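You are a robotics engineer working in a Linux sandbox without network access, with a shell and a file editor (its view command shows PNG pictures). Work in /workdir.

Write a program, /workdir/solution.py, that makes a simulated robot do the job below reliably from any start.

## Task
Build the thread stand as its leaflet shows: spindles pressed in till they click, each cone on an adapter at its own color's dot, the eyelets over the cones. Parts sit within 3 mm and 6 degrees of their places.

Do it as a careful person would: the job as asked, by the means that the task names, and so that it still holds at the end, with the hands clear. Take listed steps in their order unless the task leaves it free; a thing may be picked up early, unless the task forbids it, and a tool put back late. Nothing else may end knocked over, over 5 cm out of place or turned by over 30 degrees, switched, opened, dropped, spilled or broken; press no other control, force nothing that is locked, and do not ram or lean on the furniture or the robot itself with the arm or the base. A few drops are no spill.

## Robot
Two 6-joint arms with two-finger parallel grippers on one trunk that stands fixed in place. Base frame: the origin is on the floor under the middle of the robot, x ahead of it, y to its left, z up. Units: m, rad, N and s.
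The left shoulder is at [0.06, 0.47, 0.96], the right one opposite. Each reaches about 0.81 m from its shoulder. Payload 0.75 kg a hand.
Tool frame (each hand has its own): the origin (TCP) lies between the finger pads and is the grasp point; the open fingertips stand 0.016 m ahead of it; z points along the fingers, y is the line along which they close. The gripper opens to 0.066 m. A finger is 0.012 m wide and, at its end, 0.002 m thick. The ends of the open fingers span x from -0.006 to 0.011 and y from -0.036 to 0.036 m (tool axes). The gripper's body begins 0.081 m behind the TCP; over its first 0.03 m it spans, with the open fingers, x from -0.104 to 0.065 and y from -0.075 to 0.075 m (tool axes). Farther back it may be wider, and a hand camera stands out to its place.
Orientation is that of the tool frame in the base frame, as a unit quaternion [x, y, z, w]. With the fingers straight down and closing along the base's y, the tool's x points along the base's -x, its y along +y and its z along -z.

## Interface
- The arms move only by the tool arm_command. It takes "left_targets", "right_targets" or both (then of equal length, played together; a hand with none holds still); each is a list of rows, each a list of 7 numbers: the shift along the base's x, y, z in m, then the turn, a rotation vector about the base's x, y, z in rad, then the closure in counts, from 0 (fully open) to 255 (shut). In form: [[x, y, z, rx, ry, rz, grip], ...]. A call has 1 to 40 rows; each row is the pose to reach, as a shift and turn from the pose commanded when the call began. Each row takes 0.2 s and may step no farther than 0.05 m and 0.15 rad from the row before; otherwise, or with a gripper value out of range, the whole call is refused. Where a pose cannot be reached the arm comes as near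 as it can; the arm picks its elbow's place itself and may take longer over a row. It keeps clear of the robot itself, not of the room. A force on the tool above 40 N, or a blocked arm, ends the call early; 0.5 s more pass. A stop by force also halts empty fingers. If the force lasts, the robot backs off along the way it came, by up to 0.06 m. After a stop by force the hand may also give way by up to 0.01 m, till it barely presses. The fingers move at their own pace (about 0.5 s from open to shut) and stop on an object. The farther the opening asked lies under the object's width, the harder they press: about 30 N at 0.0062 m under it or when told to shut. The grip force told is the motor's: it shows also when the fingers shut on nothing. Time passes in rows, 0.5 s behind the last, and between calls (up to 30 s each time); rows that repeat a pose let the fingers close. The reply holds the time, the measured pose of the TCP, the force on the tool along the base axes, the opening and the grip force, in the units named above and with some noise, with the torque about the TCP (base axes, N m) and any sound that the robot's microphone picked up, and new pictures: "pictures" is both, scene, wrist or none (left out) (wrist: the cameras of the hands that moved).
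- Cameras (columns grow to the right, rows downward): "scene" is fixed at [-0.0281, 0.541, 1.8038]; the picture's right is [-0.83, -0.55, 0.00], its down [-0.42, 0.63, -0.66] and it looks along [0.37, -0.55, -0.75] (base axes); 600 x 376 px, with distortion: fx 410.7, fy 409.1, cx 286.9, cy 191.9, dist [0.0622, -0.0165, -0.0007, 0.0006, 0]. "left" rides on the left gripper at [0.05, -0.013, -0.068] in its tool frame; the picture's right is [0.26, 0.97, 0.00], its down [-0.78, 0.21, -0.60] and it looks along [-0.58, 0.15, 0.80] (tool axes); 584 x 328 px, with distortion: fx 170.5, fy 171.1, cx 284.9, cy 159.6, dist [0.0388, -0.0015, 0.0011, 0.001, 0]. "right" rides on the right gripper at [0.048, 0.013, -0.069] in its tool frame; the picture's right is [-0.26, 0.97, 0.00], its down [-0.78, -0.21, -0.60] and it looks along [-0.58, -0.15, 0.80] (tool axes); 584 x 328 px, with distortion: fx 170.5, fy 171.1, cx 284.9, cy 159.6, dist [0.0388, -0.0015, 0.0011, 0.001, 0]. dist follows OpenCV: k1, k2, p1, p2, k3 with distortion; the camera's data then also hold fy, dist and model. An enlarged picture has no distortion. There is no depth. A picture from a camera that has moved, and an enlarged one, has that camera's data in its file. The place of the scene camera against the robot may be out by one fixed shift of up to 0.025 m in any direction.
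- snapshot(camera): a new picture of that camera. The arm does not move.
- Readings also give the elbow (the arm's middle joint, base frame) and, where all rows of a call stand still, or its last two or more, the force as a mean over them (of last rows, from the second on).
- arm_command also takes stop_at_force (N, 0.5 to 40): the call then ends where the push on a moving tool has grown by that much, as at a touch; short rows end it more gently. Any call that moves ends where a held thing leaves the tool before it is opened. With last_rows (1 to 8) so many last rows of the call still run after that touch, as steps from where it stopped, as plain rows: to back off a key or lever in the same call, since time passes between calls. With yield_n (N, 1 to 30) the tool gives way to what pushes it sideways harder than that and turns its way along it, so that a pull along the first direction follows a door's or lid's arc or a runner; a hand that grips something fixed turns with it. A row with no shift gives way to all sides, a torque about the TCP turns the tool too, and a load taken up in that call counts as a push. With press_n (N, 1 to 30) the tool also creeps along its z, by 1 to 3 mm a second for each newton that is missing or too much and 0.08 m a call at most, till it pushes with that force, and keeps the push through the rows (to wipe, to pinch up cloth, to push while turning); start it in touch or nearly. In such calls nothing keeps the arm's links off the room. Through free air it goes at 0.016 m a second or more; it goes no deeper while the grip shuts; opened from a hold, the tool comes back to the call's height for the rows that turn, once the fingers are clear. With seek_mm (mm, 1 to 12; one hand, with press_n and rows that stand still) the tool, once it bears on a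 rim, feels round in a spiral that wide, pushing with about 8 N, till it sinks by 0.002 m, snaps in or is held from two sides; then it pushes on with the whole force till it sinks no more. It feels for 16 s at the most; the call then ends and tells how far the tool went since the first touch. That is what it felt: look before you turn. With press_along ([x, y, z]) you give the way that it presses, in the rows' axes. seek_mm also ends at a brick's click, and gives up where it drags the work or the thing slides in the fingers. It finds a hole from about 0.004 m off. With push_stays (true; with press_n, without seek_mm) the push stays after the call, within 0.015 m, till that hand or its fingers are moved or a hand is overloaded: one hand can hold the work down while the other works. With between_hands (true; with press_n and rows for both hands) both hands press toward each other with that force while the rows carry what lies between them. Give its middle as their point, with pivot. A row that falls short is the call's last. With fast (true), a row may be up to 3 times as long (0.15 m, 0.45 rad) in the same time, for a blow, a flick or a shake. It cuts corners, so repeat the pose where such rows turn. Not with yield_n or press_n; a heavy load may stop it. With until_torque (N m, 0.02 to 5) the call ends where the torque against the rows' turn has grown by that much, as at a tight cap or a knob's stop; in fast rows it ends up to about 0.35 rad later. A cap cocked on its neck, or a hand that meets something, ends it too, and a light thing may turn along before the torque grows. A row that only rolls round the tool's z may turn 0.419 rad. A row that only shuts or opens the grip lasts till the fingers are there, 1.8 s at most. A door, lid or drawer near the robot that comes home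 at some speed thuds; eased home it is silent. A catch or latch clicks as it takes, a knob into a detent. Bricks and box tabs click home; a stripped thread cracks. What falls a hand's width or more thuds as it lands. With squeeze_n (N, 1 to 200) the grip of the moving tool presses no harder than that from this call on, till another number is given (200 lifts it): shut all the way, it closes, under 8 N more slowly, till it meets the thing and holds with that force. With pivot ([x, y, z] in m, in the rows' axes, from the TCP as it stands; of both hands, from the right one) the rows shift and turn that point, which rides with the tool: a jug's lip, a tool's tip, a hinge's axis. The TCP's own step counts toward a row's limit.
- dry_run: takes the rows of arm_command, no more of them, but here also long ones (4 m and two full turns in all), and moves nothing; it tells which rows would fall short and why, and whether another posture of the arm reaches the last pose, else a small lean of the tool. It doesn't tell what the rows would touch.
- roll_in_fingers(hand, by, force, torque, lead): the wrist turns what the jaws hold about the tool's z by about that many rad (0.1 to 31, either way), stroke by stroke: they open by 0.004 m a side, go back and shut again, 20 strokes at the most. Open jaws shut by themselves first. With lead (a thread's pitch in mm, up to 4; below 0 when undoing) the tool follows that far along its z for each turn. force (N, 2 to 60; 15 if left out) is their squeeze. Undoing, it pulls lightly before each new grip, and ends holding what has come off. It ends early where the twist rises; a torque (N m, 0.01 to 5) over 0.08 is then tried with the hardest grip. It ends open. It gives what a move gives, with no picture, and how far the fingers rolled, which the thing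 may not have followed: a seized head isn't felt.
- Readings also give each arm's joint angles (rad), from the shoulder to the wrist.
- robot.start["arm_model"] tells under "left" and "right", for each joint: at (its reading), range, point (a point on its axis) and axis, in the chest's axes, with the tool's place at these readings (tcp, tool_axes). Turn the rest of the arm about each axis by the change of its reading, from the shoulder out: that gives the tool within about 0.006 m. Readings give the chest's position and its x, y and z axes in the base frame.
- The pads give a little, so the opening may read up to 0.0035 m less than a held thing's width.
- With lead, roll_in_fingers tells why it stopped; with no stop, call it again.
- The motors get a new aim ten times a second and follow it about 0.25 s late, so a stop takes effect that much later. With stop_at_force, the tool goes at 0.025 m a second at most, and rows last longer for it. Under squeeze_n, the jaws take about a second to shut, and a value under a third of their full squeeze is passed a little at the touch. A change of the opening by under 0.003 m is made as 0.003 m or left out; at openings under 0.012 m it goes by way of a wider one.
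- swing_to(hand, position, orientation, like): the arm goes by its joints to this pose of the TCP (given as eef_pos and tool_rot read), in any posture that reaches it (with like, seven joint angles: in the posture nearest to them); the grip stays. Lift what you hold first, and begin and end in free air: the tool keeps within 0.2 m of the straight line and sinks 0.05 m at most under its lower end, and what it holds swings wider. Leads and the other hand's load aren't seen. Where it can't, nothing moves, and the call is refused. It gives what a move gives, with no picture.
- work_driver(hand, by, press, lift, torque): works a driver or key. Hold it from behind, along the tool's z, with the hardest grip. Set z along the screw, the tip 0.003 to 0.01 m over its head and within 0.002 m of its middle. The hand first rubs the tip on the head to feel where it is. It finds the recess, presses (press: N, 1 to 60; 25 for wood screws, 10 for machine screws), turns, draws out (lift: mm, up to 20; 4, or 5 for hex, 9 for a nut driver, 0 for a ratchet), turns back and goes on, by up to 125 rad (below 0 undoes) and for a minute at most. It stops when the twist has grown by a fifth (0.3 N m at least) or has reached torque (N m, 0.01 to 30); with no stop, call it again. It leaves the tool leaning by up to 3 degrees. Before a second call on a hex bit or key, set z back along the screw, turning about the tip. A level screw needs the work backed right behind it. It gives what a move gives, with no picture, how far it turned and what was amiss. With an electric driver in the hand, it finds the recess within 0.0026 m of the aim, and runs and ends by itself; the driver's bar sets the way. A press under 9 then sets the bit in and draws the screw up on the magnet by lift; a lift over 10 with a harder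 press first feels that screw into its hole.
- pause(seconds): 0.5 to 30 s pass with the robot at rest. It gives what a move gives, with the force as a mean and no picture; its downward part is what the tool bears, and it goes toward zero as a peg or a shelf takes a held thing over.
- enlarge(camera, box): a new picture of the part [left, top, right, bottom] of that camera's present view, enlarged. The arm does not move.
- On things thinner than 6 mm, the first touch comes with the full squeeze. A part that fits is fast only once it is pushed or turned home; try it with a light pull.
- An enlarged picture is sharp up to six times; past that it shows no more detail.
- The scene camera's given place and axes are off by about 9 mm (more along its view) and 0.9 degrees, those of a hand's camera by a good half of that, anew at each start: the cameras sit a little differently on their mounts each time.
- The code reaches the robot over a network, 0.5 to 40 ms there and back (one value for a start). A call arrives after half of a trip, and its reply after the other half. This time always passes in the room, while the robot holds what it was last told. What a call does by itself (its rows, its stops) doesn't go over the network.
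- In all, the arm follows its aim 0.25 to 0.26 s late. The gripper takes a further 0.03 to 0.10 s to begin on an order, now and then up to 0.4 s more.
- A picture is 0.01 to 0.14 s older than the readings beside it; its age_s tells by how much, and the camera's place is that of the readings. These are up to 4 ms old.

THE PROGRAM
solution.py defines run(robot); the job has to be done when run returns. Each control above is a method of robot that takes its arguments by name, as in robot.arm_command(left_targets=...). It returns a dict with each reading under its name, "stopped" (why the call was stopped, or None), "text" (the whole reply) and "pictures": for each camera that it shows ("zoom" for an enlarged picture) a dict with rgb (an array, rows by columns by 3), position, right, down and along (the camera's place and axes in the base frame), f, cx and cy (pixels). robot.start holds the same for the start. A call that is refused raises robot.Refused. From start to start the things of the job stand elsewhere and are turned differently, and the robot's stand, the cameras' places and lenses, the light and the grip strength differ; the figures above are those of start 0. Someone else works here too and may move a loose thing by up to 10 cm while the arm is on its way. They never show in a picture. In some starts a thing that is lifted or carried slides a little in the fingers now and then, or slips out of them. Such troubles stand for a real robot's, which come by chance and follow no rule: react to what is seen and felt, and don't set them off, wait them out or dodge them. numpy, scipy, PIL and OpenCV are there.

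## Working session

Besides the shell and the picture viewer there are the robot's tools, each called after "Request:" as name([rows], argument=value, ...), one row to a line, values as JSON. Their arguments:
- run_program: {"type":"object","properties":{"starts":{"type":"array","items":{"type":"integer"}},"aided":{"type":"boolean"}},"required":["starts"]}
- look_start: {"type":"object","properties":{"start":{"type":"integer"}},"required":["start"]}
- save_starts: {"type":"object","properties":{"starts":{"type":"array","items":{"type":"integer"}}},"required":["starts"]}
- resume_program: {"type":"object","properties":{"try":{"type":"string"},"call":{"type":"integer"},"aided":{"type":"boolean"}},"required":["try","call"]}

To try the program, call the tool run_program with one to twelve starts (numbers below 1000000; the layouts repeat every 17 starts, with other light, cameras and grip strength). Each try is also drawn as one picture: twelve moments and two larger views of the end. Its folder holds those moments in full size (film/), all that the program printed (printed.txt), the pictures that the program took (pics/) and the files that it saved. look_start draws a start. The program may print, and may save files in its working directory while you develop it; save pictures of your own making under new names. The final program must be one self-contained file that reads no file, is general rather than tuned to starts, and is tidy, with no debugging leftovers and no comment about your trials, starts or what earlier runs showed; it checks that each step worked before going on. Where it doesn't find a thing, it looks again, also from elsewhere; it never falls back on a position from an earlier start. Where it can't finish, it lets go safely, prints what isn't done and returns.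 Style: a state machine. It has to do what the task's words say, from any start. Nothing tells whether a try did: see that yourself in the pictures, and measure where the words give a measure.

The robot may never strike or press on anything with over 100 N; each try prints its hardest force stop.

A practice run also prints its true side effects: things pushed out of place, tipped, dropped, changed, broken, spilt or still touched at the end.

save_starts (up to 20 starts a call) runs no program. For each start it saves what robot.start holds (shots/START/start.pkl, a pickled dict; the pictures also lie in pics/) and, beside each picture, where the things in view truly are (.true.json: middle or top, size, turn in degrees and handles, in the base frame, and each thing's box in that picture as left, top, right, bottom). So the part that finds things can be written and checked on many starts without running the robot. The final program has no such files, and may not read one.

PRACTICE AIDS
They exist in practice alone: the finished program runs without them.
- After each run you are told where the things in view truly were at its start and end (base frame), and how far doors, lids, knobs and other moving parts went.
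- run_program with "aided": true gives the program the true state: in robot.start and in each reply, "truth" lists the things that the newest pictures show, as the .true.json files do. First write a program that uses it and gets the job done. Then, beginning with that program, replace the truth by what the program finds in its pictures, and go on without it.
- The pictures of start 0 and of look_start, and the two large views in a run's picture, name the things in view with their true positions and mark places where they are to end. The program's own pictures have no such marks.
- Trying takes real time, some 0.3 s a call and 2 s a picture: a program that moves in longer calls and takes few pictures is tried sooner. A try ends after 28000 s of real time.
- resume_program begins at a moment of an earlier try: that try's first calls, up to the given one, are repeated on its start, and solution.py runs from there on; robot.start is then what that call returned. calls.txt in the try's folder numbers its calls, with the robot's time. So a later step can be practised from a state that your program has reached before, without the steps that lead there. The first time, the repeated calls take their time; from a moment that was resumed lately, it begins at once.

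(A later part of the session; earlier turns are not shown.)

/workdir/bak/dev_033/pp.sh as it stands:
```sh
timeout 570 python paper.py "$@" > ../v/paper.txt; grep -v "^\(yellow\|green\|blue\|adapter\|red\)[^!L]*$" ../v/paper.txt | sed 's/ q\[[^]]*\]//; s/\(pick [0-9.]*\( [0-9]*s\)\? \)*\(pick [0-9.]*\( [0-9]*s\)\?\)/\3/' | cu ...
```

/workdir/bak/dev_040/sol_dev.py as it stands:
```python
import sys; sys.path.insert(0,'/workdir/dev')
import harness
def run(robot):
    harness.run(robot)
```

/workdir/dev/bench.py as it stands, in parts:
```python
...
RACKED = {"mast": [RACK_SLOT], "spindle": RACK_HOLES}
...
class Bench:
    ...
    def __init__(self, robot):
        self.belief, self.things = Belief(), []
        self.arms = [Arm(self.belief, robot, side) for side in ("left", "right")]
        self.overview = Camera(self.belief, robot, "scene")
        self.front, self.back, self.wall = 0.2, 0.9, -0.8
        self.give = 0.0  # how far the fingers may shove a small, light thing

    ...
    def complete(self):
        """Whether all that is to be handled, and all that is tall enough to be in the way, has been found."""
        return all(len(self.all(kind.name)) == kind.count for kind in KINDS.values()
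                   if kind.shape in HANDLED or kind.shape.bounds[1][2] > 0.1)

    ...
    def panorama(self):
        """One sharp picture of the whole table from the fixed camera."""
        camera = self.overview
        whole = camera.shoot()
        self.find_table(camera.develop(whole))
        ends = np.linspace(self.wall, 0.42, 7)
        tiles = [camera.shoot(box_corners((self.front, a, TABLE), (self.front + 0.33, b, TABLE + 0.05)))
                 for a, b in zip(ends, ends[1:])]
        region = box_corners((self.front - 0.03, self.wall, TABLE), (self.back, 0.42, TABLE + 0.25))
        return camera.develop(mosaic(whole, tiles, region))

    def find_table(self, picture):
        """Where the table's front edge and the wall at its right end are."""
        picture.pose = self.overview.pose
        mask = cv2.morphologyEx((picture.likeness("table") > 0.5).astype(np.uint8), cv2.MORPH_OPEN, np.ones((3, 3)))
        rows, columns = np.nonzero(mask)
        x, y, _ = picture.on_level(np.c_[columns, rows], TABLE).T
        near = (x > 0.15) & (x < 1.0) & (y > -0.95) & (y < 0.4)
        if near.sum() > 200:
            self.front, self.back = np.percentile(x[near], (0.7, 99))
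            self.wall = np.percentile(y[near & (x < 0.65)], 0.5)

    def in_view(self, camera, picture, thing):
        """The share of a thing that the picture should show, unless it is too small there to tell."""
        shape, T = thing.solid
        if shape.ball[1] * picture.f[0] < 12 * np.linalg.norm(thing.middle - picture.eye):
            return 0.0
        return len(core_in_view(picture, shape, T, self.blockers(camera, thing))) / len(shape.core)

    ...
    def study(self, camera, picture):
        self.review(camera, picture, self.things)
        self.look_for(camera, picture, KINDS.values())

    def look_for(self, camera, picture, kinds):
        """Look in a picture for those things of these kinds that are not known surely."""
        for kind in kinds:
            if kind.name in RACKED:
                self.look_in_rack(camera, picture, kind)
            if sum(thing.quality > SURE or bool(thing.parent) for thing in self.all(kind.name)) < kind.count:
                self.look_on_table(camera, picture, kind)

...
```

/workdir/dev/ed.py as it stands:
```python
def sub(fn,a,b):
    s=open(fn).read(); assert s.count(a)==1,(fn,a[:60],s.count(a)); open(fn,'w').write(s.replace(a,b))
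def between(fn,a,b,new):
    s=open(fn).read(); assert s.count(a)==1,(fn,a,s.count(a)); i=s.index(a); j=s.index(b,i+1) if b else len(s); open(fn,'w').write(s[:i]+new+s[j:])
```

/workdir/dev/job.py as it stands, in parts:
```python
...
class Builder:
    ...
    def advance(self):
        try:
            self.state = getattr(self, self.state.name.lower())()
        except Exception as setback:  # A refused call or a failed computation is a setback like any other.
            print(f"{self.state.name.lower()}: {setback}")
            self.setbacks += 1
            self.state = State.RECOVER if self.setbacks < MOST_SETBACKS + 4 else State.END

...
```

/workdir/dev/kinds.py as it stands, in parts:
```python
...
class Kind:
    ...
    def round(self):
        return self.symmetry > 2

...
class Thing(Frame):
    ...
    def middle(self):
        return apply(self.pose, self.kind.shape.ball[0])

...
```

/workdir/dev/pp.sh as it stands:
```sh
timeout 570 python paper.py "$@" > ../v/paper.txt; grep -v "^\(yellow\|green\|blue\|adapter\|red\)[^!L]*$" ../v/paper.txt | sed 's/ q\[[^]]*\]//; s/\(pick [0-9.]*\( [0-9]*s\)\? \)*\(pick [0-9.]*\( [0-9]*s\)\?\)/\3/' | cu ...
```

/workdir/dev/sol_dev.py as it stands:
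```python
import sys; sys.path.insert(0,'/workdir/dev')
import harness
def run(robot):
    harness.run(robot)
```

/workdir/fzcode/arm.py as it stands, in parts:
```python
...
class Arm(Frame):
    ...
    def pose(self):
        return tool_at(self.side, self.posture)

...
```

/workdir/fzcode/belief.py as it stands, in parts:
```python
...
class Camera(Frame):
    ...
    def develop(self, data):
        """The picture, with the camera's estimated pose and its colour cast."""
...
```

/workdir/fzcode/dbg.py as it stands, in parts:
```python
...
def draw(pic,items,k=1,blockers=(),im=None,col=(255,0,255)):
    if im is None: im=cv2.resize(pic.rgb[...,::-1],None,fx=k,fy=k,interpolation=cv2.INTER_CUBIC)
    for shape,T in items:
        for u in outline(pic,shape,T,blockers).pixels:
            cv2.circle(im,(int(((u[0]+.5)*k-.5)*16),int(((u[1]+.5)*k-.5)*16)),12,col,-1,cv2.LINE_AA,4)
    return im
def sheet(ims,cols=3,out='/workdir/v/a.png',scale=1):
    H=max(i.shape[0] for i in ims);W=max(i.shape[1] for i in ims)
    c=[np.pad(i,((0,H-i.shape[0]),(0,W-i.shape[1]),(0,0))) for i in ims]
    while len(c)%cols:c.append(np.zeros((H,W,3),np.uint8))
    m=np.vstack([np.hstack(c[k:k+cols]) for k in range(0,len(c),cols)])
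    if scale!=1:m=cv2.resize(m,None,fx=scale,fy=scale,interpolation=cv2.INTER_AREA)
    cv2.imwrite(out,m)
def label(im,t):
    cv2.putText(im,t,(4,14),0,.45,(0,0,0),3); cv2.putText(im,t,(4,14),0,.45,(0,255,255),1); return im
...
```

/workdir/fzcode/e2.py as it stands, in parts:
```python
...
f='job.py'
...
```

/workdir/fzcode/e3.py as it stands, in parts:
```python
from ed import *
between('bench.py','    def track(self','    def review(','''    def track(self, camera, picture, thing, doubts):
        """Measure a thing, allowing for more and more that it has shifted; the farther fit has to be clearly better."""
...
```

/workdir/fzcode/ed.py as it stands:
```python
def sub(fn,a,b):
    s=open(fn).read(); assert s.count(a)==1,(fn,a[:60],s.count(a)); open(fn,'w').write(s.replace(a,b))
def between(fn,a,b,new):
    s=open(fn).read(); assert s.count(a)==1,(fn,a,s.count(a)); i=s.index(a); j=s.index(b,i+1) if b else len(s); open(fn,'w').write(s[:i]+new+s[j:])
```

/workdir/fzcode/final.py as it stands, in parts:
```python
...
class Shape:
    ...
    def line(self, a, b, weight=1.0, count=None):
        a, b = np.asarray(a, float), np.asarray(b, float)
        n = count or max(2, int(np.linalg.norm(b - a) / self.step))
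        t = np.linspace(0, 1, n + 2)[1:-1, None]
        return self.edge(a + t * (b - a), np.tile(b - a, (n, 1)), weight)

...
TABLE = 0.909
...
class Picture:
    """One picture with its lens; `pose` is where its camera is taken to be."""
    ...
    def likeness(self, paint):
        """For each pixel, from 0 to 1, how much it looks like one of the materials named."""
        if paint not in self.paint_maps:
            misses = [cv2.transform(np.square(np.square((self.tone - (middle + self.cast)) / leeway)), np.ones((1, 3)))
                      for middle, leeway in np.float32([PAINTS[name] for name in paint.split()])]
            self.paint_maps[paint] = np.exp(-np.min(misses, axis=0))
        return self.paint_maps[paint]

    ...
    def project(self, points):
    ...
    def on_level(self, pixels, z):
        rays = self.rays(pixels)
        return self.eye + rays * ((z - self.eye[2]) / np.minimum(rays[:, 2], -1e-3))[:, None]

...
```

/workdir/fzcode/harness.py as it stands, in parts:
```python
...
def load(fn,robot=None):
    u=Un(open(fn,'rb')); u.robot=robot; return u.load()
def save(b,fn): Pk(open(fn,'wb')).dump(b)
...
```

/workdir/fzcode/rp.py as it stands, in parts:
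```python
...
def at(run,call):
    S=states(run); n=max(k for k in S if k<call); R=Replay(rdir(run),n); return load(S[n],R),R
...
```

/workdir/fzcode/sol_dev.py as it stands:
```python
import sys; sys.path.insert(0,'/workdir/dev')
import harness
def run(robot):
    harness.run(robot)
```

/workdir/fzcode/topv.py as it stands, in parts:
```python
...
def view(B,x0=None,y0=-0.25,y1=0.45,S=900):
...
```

View /workdir/v/a.png

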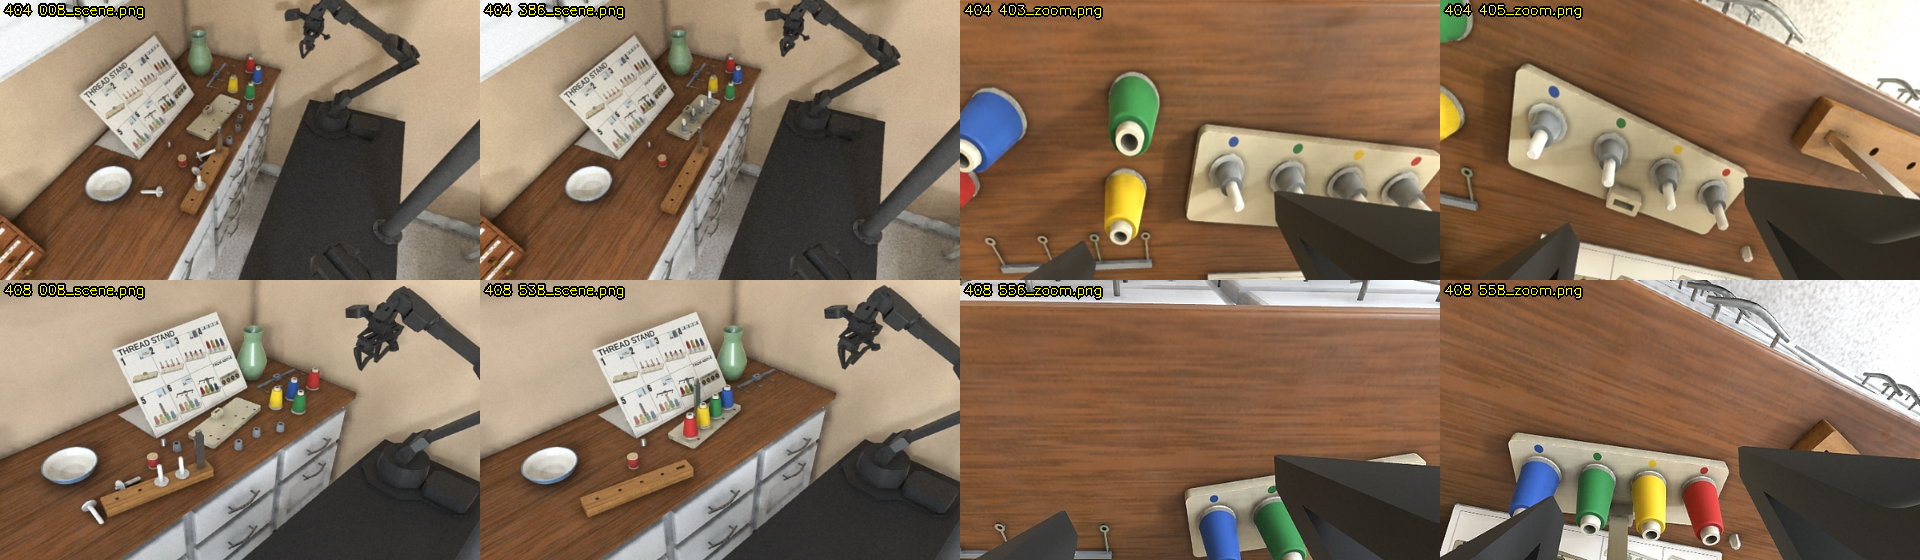

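```bash
cd /workdir/dev; cat > pano.py <<'EOF'
"""replay the first panorama of unaided runs"""
from harness import *
import json
def pics(r): return sorted((f for f in glob.glob(f'/workdir/runs/{r}/pics/*.png') if '/000_' not in f),key=lambda f:int(f.split('/')[-1].split('_')[0]))
def data(f): return dict(json.load(open(f[:-4]+'.json')),rgb=cv2.imread(f)[...,::-1])
class R:
    def __init__(s,fs): s.q=list(fs)
    def snapshot(s,camera,box=None): d=data(s.q.pop(0)); return {'pictures':{camera:d,'zoom':d}}
    enlarge=snapshot
if __name__=='__main__':
  ims=[]
  for r,st in zip(sys.argv[1::2],sys.argv[2::2]):
    P=pics(r); B=load(f'/workdir/runs/{st}/st/0006_SURVEY.pkl',R(P[4:11])); b=B.bench
    p=b.panorama(); print(r,'front',round(b.front,3),'wall',round(b.wall,3)); b.study(b.overview,p)
    print([(t.kind.name,t.middle.round(3).tolist(),round(float(t.quality),2),round(t.pose[2,2],1)) for t in b.things if t.middle[1]<-.35])
    p.pose=b.overview.pose; ims.append(cv2.resize(draw(p,[t.solid for t in b.things]),(950,600)))
  sheet(ims,2)
EOF
python pano.py 040_start404 041_start404 040_start408 041_start408
```

```text
040_start404 front 0.365 wall -0.626
[('vase', [0.713, -0.521, 1.009], 0.52, np.float64(1.0)), ('yellow cone', [0.515, -0.438, 0.95], 0.63, np.float64(1.0)), ('green cone', [0.43, -0.421, 0.95], 0.68, np.float64(1.0)), ('blue cone', [0.441, -0.546, 0.95], 0.6, np.float64(1.0)), ('bar', [0.609, -0.516, 0.917], 0.59, np.float64(1.0))]
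040_start408 front 0.313 wall -0.689
[('vase', [0.674, -0.552, 1.009], 0.54, np.float64(1.0)), ('red cone', [0.453, -0.632, 0.95], 0.64, np.float64(1.0)), ('yellow cone', [0.467, -0.439, 0.95], 0.69, np.float64(1.0)), ('green cone', [0.396, -0.47, 0.95], 0.72, np.float64(1.0)), ('blue cone', [0.461, -0.523, 0.95], 0.65, np.float64(1.0)), ('bar', [0.562, -0.589, 0.917], 0.63, np.float64(1.0))]
```

View /workdir/v/a.png

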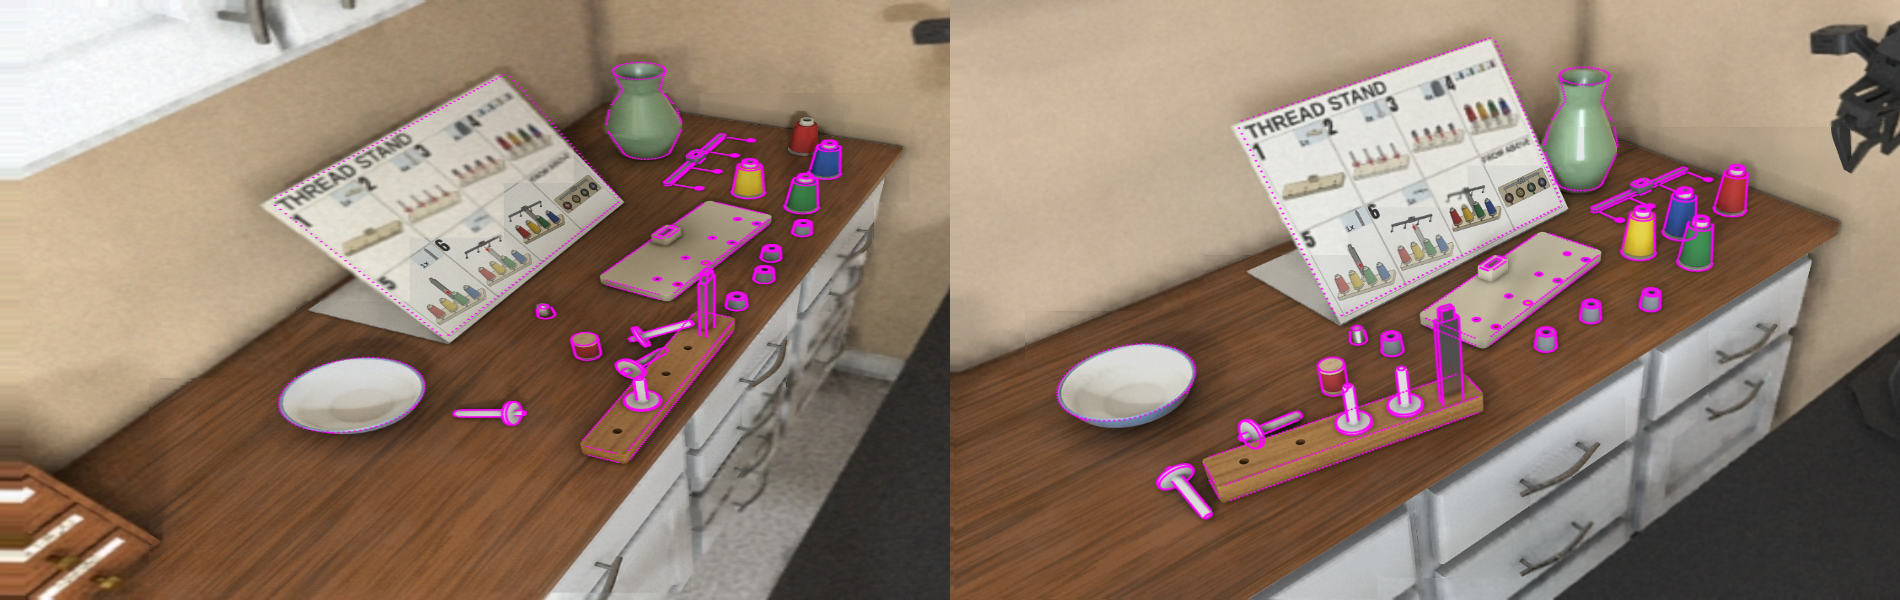

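```bash
cd /workdir/dev; sed -n 1,135p vis.py
```

```text
from shapes import *
from collections import namedtuple

# ---------------------------------------------------------------- pictures

GAMMA = 2.2
BINS = 8

# Middle and tolerance of each material's warmth, hue and lightness (logarithms), against the table's.
PAINTS = {"table": ((0.00, 0.00, 0.0), (0.26, 0.10, 0.9)), "wood": ((0.02, -0.15, 0.4), (0.28, 0.095, 0.55)),
          "beige": ((-0.50, -0.10, 0.8), (0.16, 0.07, 0.6)), "grey": ((-0.77, 0.01, 0.3), (0.28, 0.10, 0.62)),
          "white": ((-0.70, 0.00, 1.0), (0.29, 0.09, 1.05)), "steel": ((-0.55, 0.04, 0.2), (0.40, 0.11, 1.3)),
          "tan": ((-0.34, -0.09, 0.8), (0.20, 0.10, 0.55)), "black": ((-0.75, 0.00, -0.6), (0.35, 0.20, 1.0)),
          "mint": ((-0.70, -0.45, 0.5), (0.35, 0.28, 1.0)), "pale": ((-0.50, -0.05, 0.5), (0.42, 0.18, 1.5)),
          "red": ((0.45, 1.00, -0.2), (0.60, 0.55, 1.2)), "yellow": ((0.65, -1.10, 0.7), (0.70, 0.60, 1.2)),
          "green": ((-0.95, -1.25, 0.4), (0.45, 0.55, 1.2)), "blue": ((-1.75, 0.16, 0.1), (0.55, 0.35, 1.2))}


class Picture:
    """One picture with its lens; `pose` is where its camera is taken to be."""

    def __init__(self, data):
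        self.rgb = np.ascontiguousarray(data["rgb"])
        self.height, self.width = self.rgb.shape[:2]
        self.f = np.array([data["f"], data.get("fy", data["f"])], float)
        self.centre = np.array([data["cx"], data["cy"]], float) - 0.5
        self.dist = np.asarray(data.get("dist", np.zeros(5)), float)
        u, _, vt = np.linalg.svd(np.c_[data["right"], data["down"], data["along"]])
        self.pose = pose(u @ vt, data["position"])
        self.cast = np.float32([0.75, 0.0, 4.2])
        self.edge_maps, self.paint_maps = {}, {}

    @property
    def eye(self):
        return self.pose[:3, 3]

    @cached_property
    def light(self):
        """The picture in linear light, where a blurred edge keeps its true place."""
        return cv2.GaussianBlur((self.rgb.astype(np.float32) / 255) ** GAMMA, (0, 0), 0.8)

    @cached_property
    def tone(self):
        """Warmth, hue and lightness of each pixel."""
        red, green, blue = np.moveaxis(np.log(cv2.GaussianBlur(self.rgb.astype(np.float32), (0, 0), 0.8) + 4), 2, 0)
        return np.dstack([red - blue, red + blue - 2 * green, green])

    def table_tone(self):
        """The tone of the table's top, if enough of it shows."""
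        tone, (x, y) = self.tone[::4, ::4], self.footprint(4)
        bare = (x > 0.3) & (x < 0.7) & (np.abs(y) < 0.6) & (tone[..., 0] > 0.5) & (np.abs(tone[..., 1]) < 0.1)
        return np.median(tone[bare], axis=0) if bare.mean() > 0.03 else None

    def likeness(self, paint):
        """For each pixel, from 0 to 1, how much it looks like one of the materials named."""
        if paint not in self.paint_maps:
            misses = [cv2.transform(np.square(np.square((self.tone - (middle + self.cast)) / leeway)), np.ones((1, 3)))
                      for middle, leeway in np.float32([PAINTS[name] for name in paint.split()])]
            self.paint_maps[paint] = np.exp(-np.min(misses, axis=0))
        return self.paint_maps[paint]

    def silhouette(self, shape, T):
        mask = np.zeros((self.height, self.width), np.uint8)
        for corners in shape.corners:
            points = apply(T, corners)
            points = points[(points - self.eye) @ self.pose[:3, 2] > 0.005]
            if len(points) > 2:
                cv2.fillConvexPoly(mask, cv2.convexHull(self.project(points).round().astype(np.int32)), 1)
        return mask > 0

    def project(self, points):
        local = apply(inv(self.pose), points)
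        xy = (local[..., :2] / np.maximum(local[..., 2:], 1e-4)).clip(-3, 3)
        if self.dist.any():
            k1, k2, p1, p2, _ = self.dist
            x, y = xy[..., 0], xy[..., 1]
            r2 = x * x + y * y
            k = 1 + k1 * r2 + k2 * np.minimum(r2, 4) ** 2
            xy = np.stack([x * k + 2 * p1 * x * y + p2 * (r2 + 2 * x * x),
                           y * k + p1 * (r2 + 2 * y * y) + 2 * p2 * x * y], -1)
        return xy * self.f + self.centre

    def rays(self, pixels):
        bent = (np.asarray(pixels, float).reshape(-1, 2) - self.centre) / self.f
        xy = cv2.undistortPoints(bent[:, None], np.eye(3), self.dist)[:, 0]
        return unit(np.c_[xy, np.ones(len(xy))] @ self.pose[:3, :3].T)

    def on_level(self, pixels, z):
        rays = self.rays(pixels)
        return self.eye + rays * ((z - self.eye[2]) / np.minimum(rays[:, 2], -1e-3))[:, None]

    def footprint(self, step):
        """Where the ray of every so-manieth pixel meets the table's level: its x and its y."""
        rows, columns = np.mgrid[:self.height:step, :self.width:step]
        return self.on_level(np.c_[columns.ravel(), rows.ravel()], TABLE).T[:2].reshape(2, *rows.shape)

    def over(self, front, back, right):
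        """The pixels that look down onto the table's top between these edges."""
        x, y = self.footprint(4)
        within = ((x > front) & (x < back) & (y > right) & (y < 0.5)).astype(np.uint8)
        return cv2.resize(within, (self.width, self.height)) > 0

    def inside(self, pixels, margin=0):
        return ((pixels >= margin) & (pixels <= (self.width - 1 - margin, self.height - 1 - margin))).all(-1)

    def find_edges(self, pixels, normals, reach):
        """Offset along each normal to the best edge within reach (pixels), and that edge's strength."""
        n = int(np.ceil(reach)) + 2
        s = np.arange(-n, n + 1)
        line = pixels[:, None] + normals[:, None] * s[:, None]
        side = normals[:, None, ::-1] * (1.5, -1.5)
        profile = sum(sample(self.light, line + k * side) for k in (-1, 0, 1)) / 3
        slope = np.linalg.norm(profile[:, 2:] - profile[:, :-2], axis=2)
        shade = 255 * profile ** (1 / GAMMA)
        strength = np.linalg.norm(shade[:, 3:-1] - shade[:, 1:-3], axis=2) / 2
        peak = (slope[:, 1:-1] >= slope[:, :-2]) & (slope[:, 1:-1] >= slope[:, 2:])
        worth = peak * np.sqrt(strength) * np.exp(-0.5 * (s[2:-2] / (0.6 * reach)) ** 2)
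        k, rows = worth.argmax(1), np.arange(len(pixels))
        a, b, c = slope[rows, k], slope[rows, k + 1], slope[rows, k + 2]
        fine = (0.5 * (a - c) / np.minimum(a - 2 * b + c, -1e-9)).clip(-0.5, 0.5)
        return s[k + 2] + fine, strength[rows, k] * (worth.max(1) > 0)

    def edge_map(self, scale):
        """For each edge direction, how clearly such an edge lies within about `scale` pixels."""
        if scale not in self.edge_maps:
            small = cv2.resize(self.rgb.astype(np.float32), (self.width // scale, self.height // scale),
                               interpolation=cv2.INTER_AREA)
            small = cv2.GaussianBlur(small, (0, 0), 1.0 if scale == 1 else 0.6)
            gx, gy = cv2.Sobel(small, cv2.CV_32F, 1, 0) / 8, cv2.Sobel(small, cv2.CV_32F, 0, 1) / 8
            xx, yy, xy = (gx * gx).sum(2), (gy * gy).sum(2), (gx * gy).sum(2)
            slant, power = 0.5 * np.arctan2(2 * xy, xx - yy), xx + yy
            clear = power / (power + 40 * scale ** 0.5)
            maps = np.zeros((BINS, len(small) + 2, small.shape[1] + 2), np.float16)
            for k in range(BINS):
                # The constant is 0.7 of the mean over all directions, so that mere clutter scores little.
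```

```bash
cd /workdir/dev; cat > wl.py <<'EOF'
"""wall estimates over all recorded runs"""
from pano import *
B=load('/workdir/runs/041_start404/st/0006_SURVEY.pkl',R([])); b=B.bench; cam=b.overview
rows=[]; ims=[]
for d in sorted(glob.glob('/workdir/runs/0[34]*')):
    r=d.split('/')[-1]; P=pics(r)
    if len(P)<11 or 'scene' not in P[4] or r<'031': continue
    D=data(P[4]); cam.casts=[]; p=Picture(D); cam.local=p.pose; cam.view=Picture(D); p=cam.develop(D); b.find_table(p)
    rows.append((int(r.split('start')[1])%17,r,b.front,b.wall,b.back))
for L in range(17): print(L,' '.join(f'{r[1][:3]}/{r[1][9:]}:{r[2]*1e3:.0f},{r[3]*1e3:.0f}' for r in rows if r[0]==L))
EOF
python wl.py
```

```text
0 032/187:353,-691 036/306:350,-723 037/306:350,-723 038/340:370,-716 040/408:313,-689 041/408:313,-689
1 033/205:370,-650 034/222:361,-644 038/341:371,-599 039/341:371,-599 040/409:348,-658 041/409:348,-658
2 032/189:375,-648 033/189:375,-648 036/308:365,-695 038/342:374,-670
3 032/190:298,-648 036/309:305,-635 037/309:305,-635 038/343:283,-634
4 033/208:341,-676 034/225:343,-645 036/310:341,-611 038/344:353,-705
5 033/175:388,-648 036/311:412,-644 038/345:406,-668
6 034/227:308,-834 038/346:290,-784
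7 034/228:328,-596 038/347:354,-630
8 032/195:296,-675 033/195:296,-675 034/229:275,-685 038/348:298,-733
9 033/213:399,-634 034/230:400,-628 039/349:400,-640 040/400:395,-589
10 032/197:300,-793 036/316:279,-761 039/350:293,-751 040/401:294,-742
11 032/198:344,-631 036/317:344,-685 039/351:359,-640 040/402:331,-657
12 032/199:409,-698 033/182:417,-708 036/318:408,-811 039/352:409,-706 040/403:398,-671 041/403:398,-671
13 032/200:360,-706 033/200:360,-706 034/234:359,-715 039/353:331,-730 040/404:365,-626 041/404:365,-626
14 034/235:317,-657 039/354:304,-707 040/405:298,-705
15 033/185:289,-609 034/236:307,-636 036/321:285,-665 039/355:311,-676 040/406:303,-649
16 032/203:296,-714 036/322:313,-696 039/356:302,-674 040/407:301,-680 041/407:301,-680
```

```bash
cd /workdir/dev; cat > /tmp/w2.py <<'EOF'
import sys; sys.path.insert(0,'/workdir/dev')
from pano import *
B=load('/workdir/runs/041_start404/st/0006_SURVEY.pkl',R([])); b=B.bench; cam=b.overview
ims=[]
for r in '040_start404 038_start341 040_start400 036_start310 036_start318 034_start227 040_start408 034_start228'.split():
    P=pics(r); D=data(P[4]); cam.casts=[]; p=Picture(D); cam.local=p.pose; cam.view=Picture(D); p=cam.develop(D); b.find_table(p)
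    X,Y=np.meshgrid(np.arange(.95,.2,-.002),np.arange(-.35,-.95,-.002),indexing='ij')
    px=p.project(np.dstack([X,Y,TABLE+0*X])).astype(np.float32)
    top=cv2.remap(p.rgb,px[...,0],px[...,1],1)[...,::-1]; lk=cv2.remap(p.likeness('table'),px[...,0],px[...,1],1)
    im=np.hstack([top,np.dstack([(lk*255).astype(np.uint8)]*3)]).copy(); c=int((-.35-b.wall)/.002)
    for o in (0,300): cv2.line(im,(c+o,0),(c+o,375),(0,0,255),1)
    ims.append(label(im,r))
sheet(ims,3)
EOF
python /tmp/w2.py
```

```text
(no output)
```

View /workdir/v/a.png

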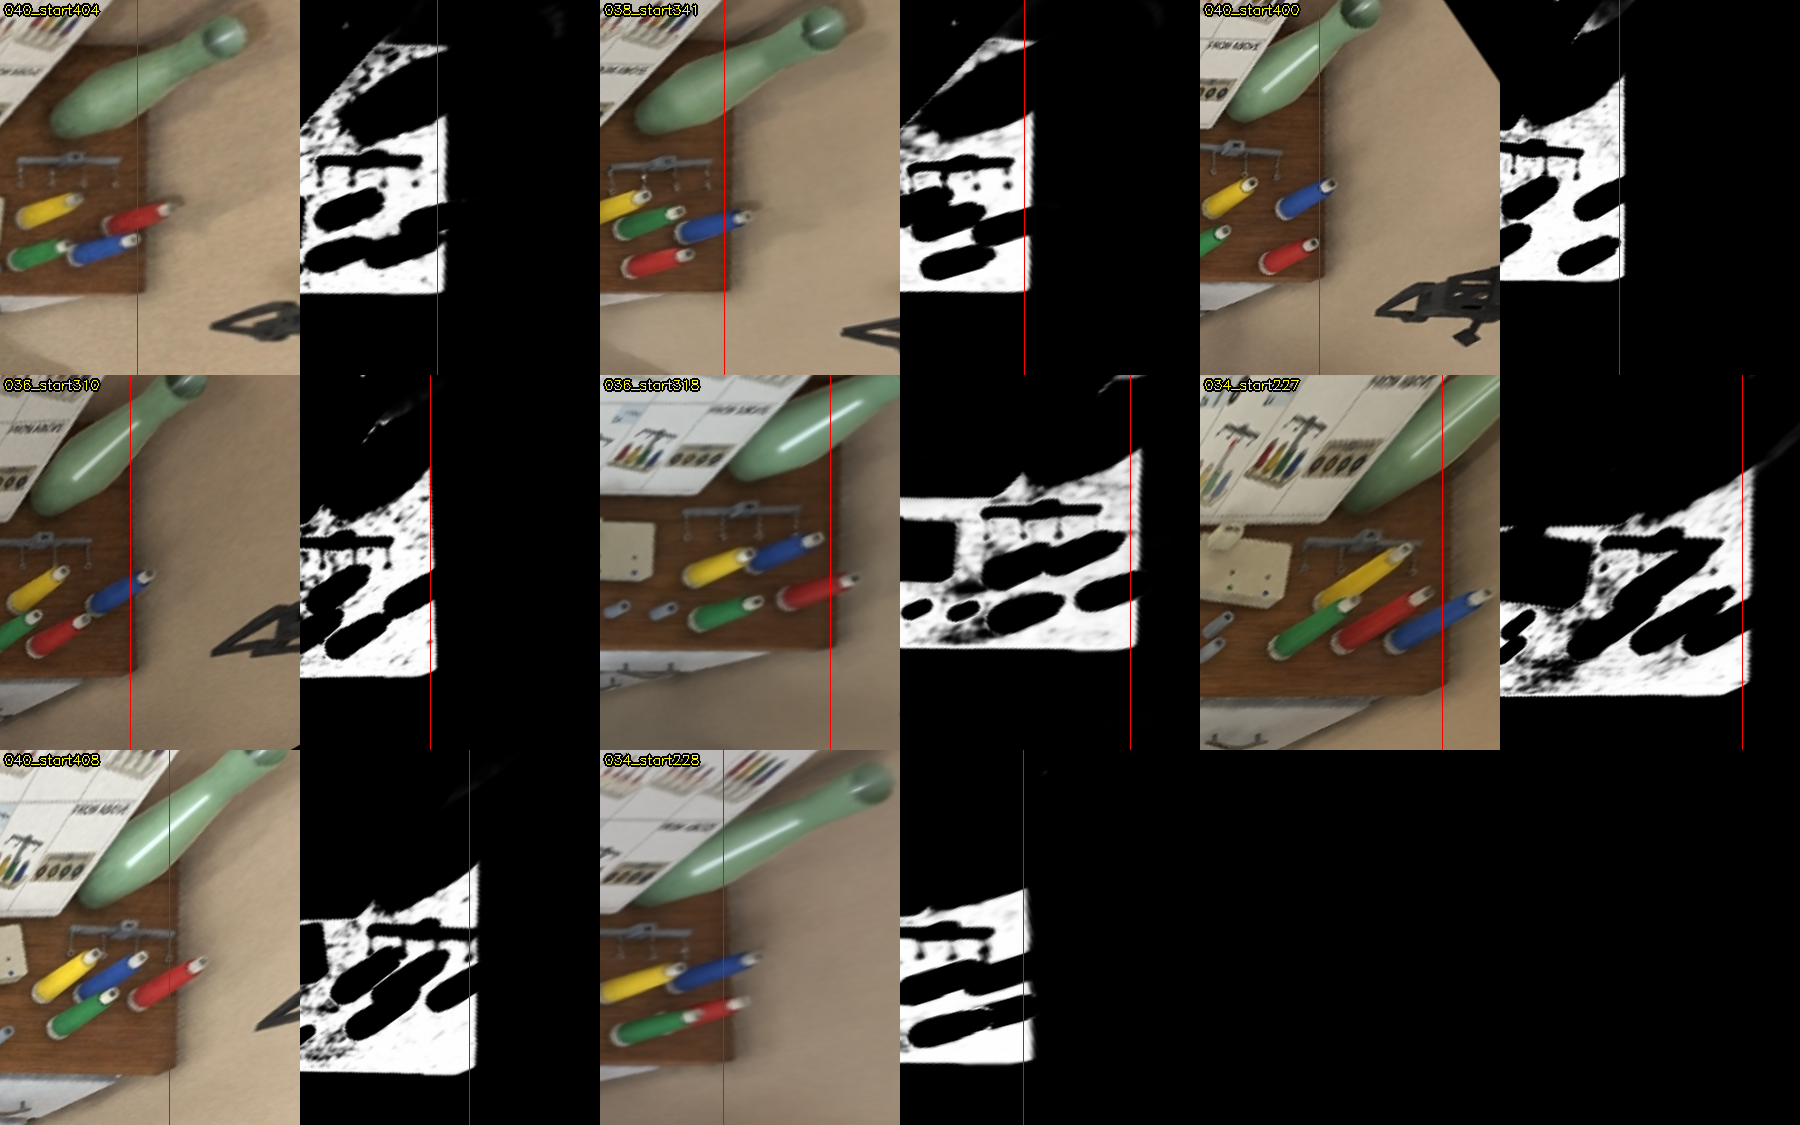

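```bash
cd /workdir/dev; cat > /tmp/w3.py <<'EOF'
import sys; sys.path.insert(0,'/workdir/dev')
from rp import *
from dg import worst
from pano import pics
B,R=at('041_start408',7)
other=pics('040_start408'); R.pics=dict(zip(R.pics,other))
try: B.advance()
except Diverged as e: print('diverged',e)
b=B.bench
print(R.n,'wall',b.wall,[(t.kind.name,t.middle.round(3).tolist(),round(float(t.quality),2),t.misses) for t in b.things if not t.parent])
save(B,'/tmp/s408.pkl')
EOF
python /tmp/w3.py
```

```text
28 wall -0.689434578698077 [('base', [0.539, -0.233, 0.93], 0.91, 0), ('rack', [0.441, 0.101, 0.923], 0.77, 0), ('leaflet', [0.746, -0.236, 1.041], 0.88, 0), ('vase', [0.698, -0.527, 1.009], 0.61, 0), ('dish', [0.656, 0.228, 0.93], 0.66, 0), ('red cone', [0.486, -0.617, 0.95], 0.67, 0), ('yellow cone', [0.495, -0.424, 0.95], 0.79, 0), ('green cone', [0.425, -0.455, 0.95], 0.73, 0), ('blue cone', [0.491, -0.507, 0.95], 0.75, 0), ('spool', [0.529, 0.056, 0.93], 0.65, 0), ('bar', [0.593, -0.571, 0.917], 0.74, 0), ('mast', [0.413, -0.014, 0.994], 0.71, 0), ('spindle', [0.426, 0.038, 0.964], 0.78, 0), ('spindle', [0.44, 0.095, 0.964], 0.78, 0), ('spindle', [0.479, 0.266, 0.921], 0.88, 0), ('spindle', [0.51, 0.151, 0.921], 0.81, 0), ('adapter', [0.543, -0.037, 0.922], 0.75, 0), ('adapter', [0.423, -0.17, 0.922], 0.78, 0), ('adapter', [0.395, -0.327, 0.922], 0.75, 0), ('thimble', [0.588, -0.021, 0.92], 0.36, 0), ('adapter', [0.428, -0.254, 0.922], 0.7, 0)]
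```

```bash
cd /workdir/dev; python - <<'EOF'
from pano import *
ims=[]
for r,ks in (('040_start403',range(164,176)),):
    P=pics(r)
    for k in ks: ims.append(label(cv2.resize(cv2.imread(P[k]),(440,250)),r[-3:]+' '+P[k].split('/')[-1]))
for r,ks in (('040_start407',range(144,152)),):
    P=pics(r)
    for k in ks: ims.append(label(cv2.resize(cv2.imread(P[k]),(440,250)),r[-3:]+' '+P[k].split('/')[-1]))
sheet(ims,4)
EOF
sed -n 365,380p ../runs/040_start407/calls.txt | tr '\n' ';'; echo; sed -n 385,416p ../runs/040_start403/calls.txt | tr '\n' ';'
```

```text
365 619.0 s arm_command;366 620.2 s arm_command;367 622.3 s arm_command;368 622.4 s enlarge;369 626.5 s arm_command;370 627.4 s arm_command;371 627.4 s snapshot;372 629.5 s arm_command;373 629.5 s enlarge;374 631.7 s arm_command;375 632.9 s arm_command;376 634.6 s arm_command;377 637.8 s arm_command;378 637.9 s snapshot;379 637.9 s enlarge;380 638.0 s enlarge;
385 648.9 s enlarge;386 650.2 s arm_command;387 650.2 s enlarge;388 650.5 s enlarge;389 651.9 s arm_command;390 651.9 s enlarge;391 652.2 s enlarge;392 653.5 s arm_command;393 653.5 s enlarge;394 653.8 s enlarge;395 655.2 s arm_command;396 655.2 s enlarge;397 655.5 s enlarge;398 658.4 s arm_command;399 658.4 s enlarge;400 658.7 s enlarge;401 660.2 s arm_command;402 660.2 s enlarge;403 660.5 s enlarge;404 661.8 s arm_command;405 661.8 s enlarge;406 662.0 s enlarge;407 663.4 s arm_command;408 664.7 s arm_command;409 666.0 s arm_command;410 666.7 s arm_command;411 668.4 s arm_command;412 670.2 s arm_command;413 671.9 s arm_command;414 671.9 s snapshot;415 671.9 s enlarge;416 671.9 s enlarge;
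```

View /workdir/v/a.png

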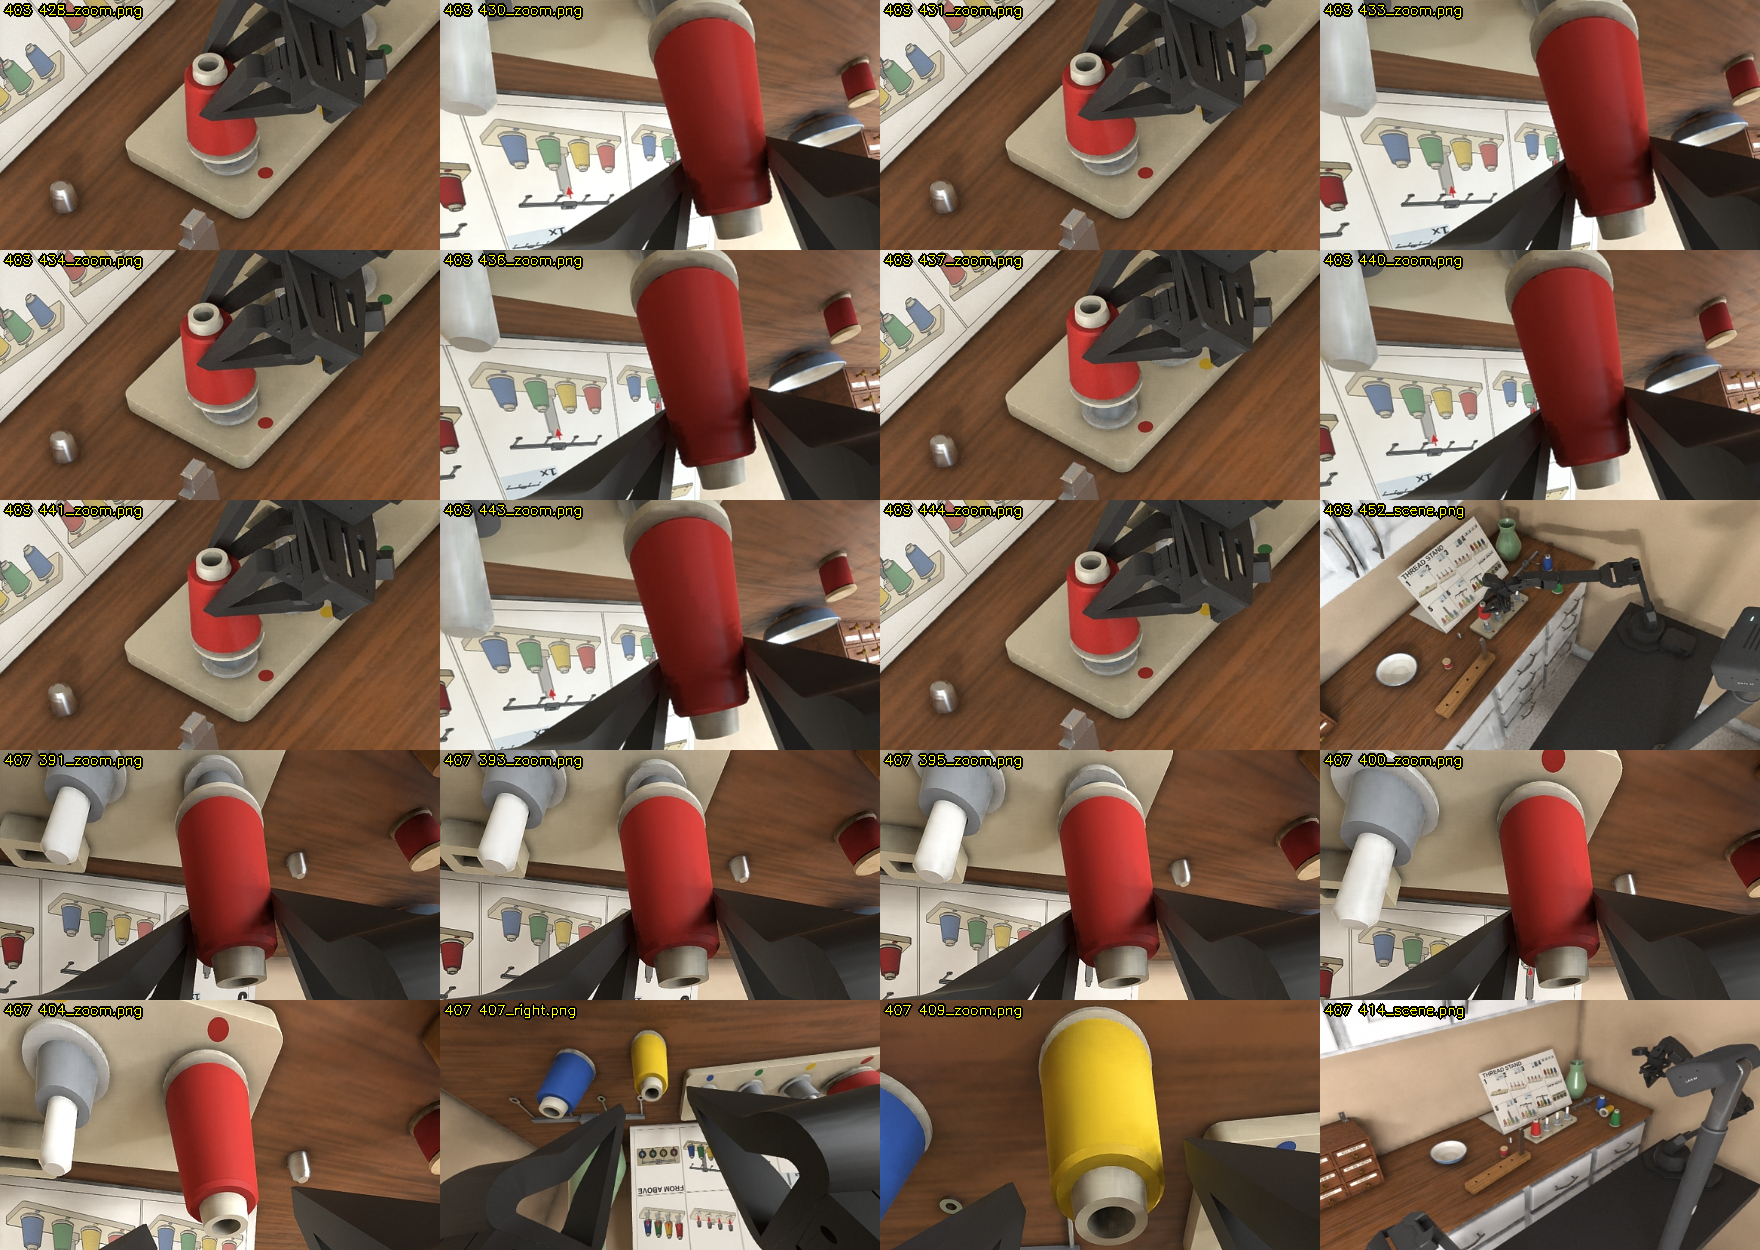

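```bash
cd /workdir/dev; cat > /tmp/e8.py <<'EOF'
import sys; sys.path.insert(0,'/workdir/dev')
from ed import *
between('bench.py','''    def find_table(self, picture):''','''    def in_view(self''','''    def find_table(self):
        """Where the table's edges and the wall at its right end are, by what is now known of the fixed camera."""
        self.overview.view.pose = self.overview.pose
        x, y, _ = self.overview.view.on_level(self.table_pixels, TABLE).T
        near = (x > 0.15) & (x < 1.0) & (y > -0.95) & (y < 0.4)
        if near.sum() > 200:
            self.front, self.back = np.percentile(x[near], (0.7, 99))
            self.wall = np.percentile(y[near & (x < 0.65)], 0.3)

''')
sub('bench.py','''        self.find_table(camera.develop(whole))
''','''        bare = (camera.develop(whole).likeness("table") > 0.5).astype(np.uint8)
        self.table_pixels = np.argwhere(cv2.morphologyEx(bare, cv2.MORPH_OPEN, np.ones((3, 3))))[:, ::-1]
        self.find_table()
''')
sub('bench.py','''        self.front, self.back, self.wall = 0.2, 0.9, -0.8
''','''        self.table_pixels, self.front, self.back, self.wall = None, 0.2, 0.9, -0.8
''')
sub('bench.py','''        for kind in kinds:
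            if kind.name in RACKED:''','''        for kind in kinds:
            self.find_table()
            if kind.name in RACKED:''')
EOF
python /tmp/e8.py; python pano.py 040_start404 041_start404 040_start408 041_start408;  cat > /tmp/w3.py <<'EOF'
import sys; sys.path.insert(0,'/workdir/dev')
from rp import *
for r in ('041_start404','041_start408','041_start409','041_start403','041_start407'):
    B,R=at(r,7)
    try: B.advance()
    except Diverged as e: print('diverged',e)
    b=B.bench
    print(r,R.n,'front',round(b.front,3),'wall',round(b.wall,3),len(b.things),b.complete(),[(t.kind.name,t.middle.round(3).tolist()) for t in b.things if t.kind.name in('vase','dish')])
EOF
python /tmp/w3.py
```

```text
040_start404 front 0.365 wall -0.631
[('vase', [0.714, -0.521, 1.009], 0.53, np.float64(1.0)), ('red cone', [0.5, -0.618, 0.95], 0.55, np.float64(1.0)), ('yellow cone', [0.516, -0.438, 0.95], 0.64, np.float64(1.0)), ('green cone', [0.43, -0.421, 0.95], 0.68, np.float64(1.0)), ('blue cone', [0.441, -0.546, 0.95], 0.6, np.float64(1.0)), ('bar', [0.609, -0.516, 0.917], 0.59, np.float64(1.0))]
040_start408 front 0.313 wall -0.694
[('vase', [0.674, -0.552, 1.009], 0.53, np.float64(1.0)), ('red cone', [0.453, -0.632, 0.95], 0.64, np.float64(1.0)), ('yellow cone', [0.467, -0.439, 0.95], 0.69, np.float64(1.0)), ('green cone', [0.396, -0.47, 0.95], 0.72, np.float64(1.0)), ('blue cone', [0.461, -0.522, 0.95], 0.65, np.float64(1.0)), ('bar', [0.562, -0.589, 0.917], 0.62, np.float64(1.0))]
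survey: 17
041_start404 17 front 0.356 wall -0.674 21 True [('vase', [0.712, -0.519, 1.009]), ('dish', [0.666, 0.234, 0.93])]
survey: 'left_joint angles'
041_start408 20 front 0.317 wall -0.689 21 True [('vase', [0.679, -0.543, 1.009]), ('dish', [0.649, 0.218, 0.93])]
041_start409 27 front 0.356 wall -0.634 21 True [('vase', [0.7, -0.476, 1.009]), ('dish', [0.667, 0.279, 0.93])]
041_start403 27 front 0.391 wall -0.679 21 True [('vase', [0.756, -0.507, 1.01]), ('dish', [0.7, 0.243, 0.93])]
041_start407 27 front 0.286 wall -0.681 21 True [('vase', [0.658, -0.52, 1.009]), ('dish', [0.609, 0.237, 0.93])]
```

```bash
cd /workdir/dev; sh pp.sh 1 0 6 13 2>&1 | cut -c1-150; cp sol_dev.py ../solution.py
```

```text
== L0
spindle pick 2.4 R:h24 w11/25 l60 c0.9 seat 1.1
spindle pick 5.1 10s R:h44 w11/25 l-60 c1.9 seat 1.0
spindle pick 6.5 3s L:h2 w4/18 l90 c2.6 pass 2.0[0.13 0.03 0.12] 25s R:h31 w11/25 l0 c0.6 seat 0.1
spindle pick 7.0 L:h24 w11/19 l105 c1.7 pass 2.0[0.12 0.05 0.12] 6s R:h50 w11/25 l0 c1.4 seat 0.1
mast    pick 2.3 R:h99 w24/38 l-45 c1.2 seat 0.8
bar     pick 3.9 R:h19 w32/42 l30 c3.5 seat 0.2
cpu 70
== L1
spindle pick 5.5 13s L:h16 w11/25 l-75 c0.7 pass 2.1[0.13 0.11 0.11] 3s R:h50 w11/25 l30 c1.4 seat 0.3
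spindle pick 6.2 3s L:h2 w4/18 l90 c2.3 pass 1.9[0.11 0.14 0.12] 17s R:h40 w11/25 l30 c1.0 seat 0.2
spindle pick 6.5 2s L:h2 w4/18 l90 c2.6 pass 1.6[ 0.07 -0.12  0.1 ] 15s R:h31 w11/25 l15 c0.6 seat 0.1
spindle pick 6.4 2s L:h2 w4/18 l90 c2.6 pass 1.7[ 0.1  -0.07  0.15] 20s R:h31 w11/25 l0 c0.6 seat 0.0
adapter LAY 5.4[ 0.39 -0.12] yaw-46 6s LAY 5.5[ 0.38 -0.12] yaw136 2s LAY 5.0[ 0.38 -0.07] yaw159 4s LAY 4.6[ 0.38 -0.12] yaw145 pick 2.4 R:h20 w22/36
adapter LAY 4.4[ 0.43 -0.08] yaw-18 3s LAY 4.2[ 0.43 -0.09] yaw150 2s LAY 3.5[ 0.44 -0.11] yaw144 3s LAY 3.4[ 0.42 -0.08] yaw162 pick 2.0 R:h19 w22/36
adapter LAY 4.0[ 0.43 -0.1 ] yaw-32 3s LAY 4.0[ 0.42 -0.09] yaw160 LAY 3.1[ 0.44 -0.11] yaw148 2s LAY 3.0[ 0.42 -0.1 ] yaw148 pick 1.7 R:h19 w22/36 l1
adapter LAY 3.8[ 0.43 -0.09] yaw-29 4s LAY 3.9[ 0.44 -0.11] yaw146 2s LAY 3.1[ 0.42 -0.11] yaw145 3s LAY 2.8[ 0.42 -0.09] yaw157 pick 10.8 11s L:h20 w
mast    pick 2.5 R:h99 w8/22 l-45 c1.5 seat 0.7
bar     pick 5.9 R:h18 w32/42 l45 c4.1 seat 0.6
cpu 160
== L6
spindle pick 5.9 3s R:h19 w11/19 l-45 c2.0 seat 1.3
spindle pick 6.3 3s L:h2 w4/18 l90 c2.6 pass 1.3[0.12 0.09 0.11] 10s R:h31 w11/25 l15 c0.5 seat 0.1
spindle pick 6.6 4s L:h2 w4/18 l90 c2.6 pass 1.5[0.18 0.12 0.14] 19s R:h31 w11/25 l15 c0.5 seat 0.1
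spindle pick 6.9 4s L:h2 w4/18 l90 c3.1 pass 1.4[ 0.14 -0.01  0.11] 23s R:h31 w11/25 l15 c0.5 seat 0.1
mast    pick 1.5 R:h98 w24/38 l15 c1.4 seat 0.1
bar     pick 3.7 R:h19 w32/42 l30 c3.4 seat 0.2
cpu 116
== L13
spindle pick 1.4 R:h24 w11/25 l45 c0.8 seat 0.6
spindle pick 5.7 2s L:h24 w11/25 l105 c0.9 pass 2.0[ 0.12 -0.    0.12] R:h50 w11/25 l0 c1.4 seat 0.1
spindle pick 8.6 3s R:h45 w11/21 l-60 c3.6 seat 0.9
spindle pick 10.9 4s L:h2 w4/14 l90 c4.9 pass 1.5[0.11 0.11 0.13] 27s route 2s R:h31 w11/25 l30 c0.6 seat 0.2
mast    pick 1.7 R:h78 w24/38 l30 c1.4 seat 0.2
bar     pick 5.4 R:h18 w32/42 l45 c4.1 seat 0.5
cpu 75
```

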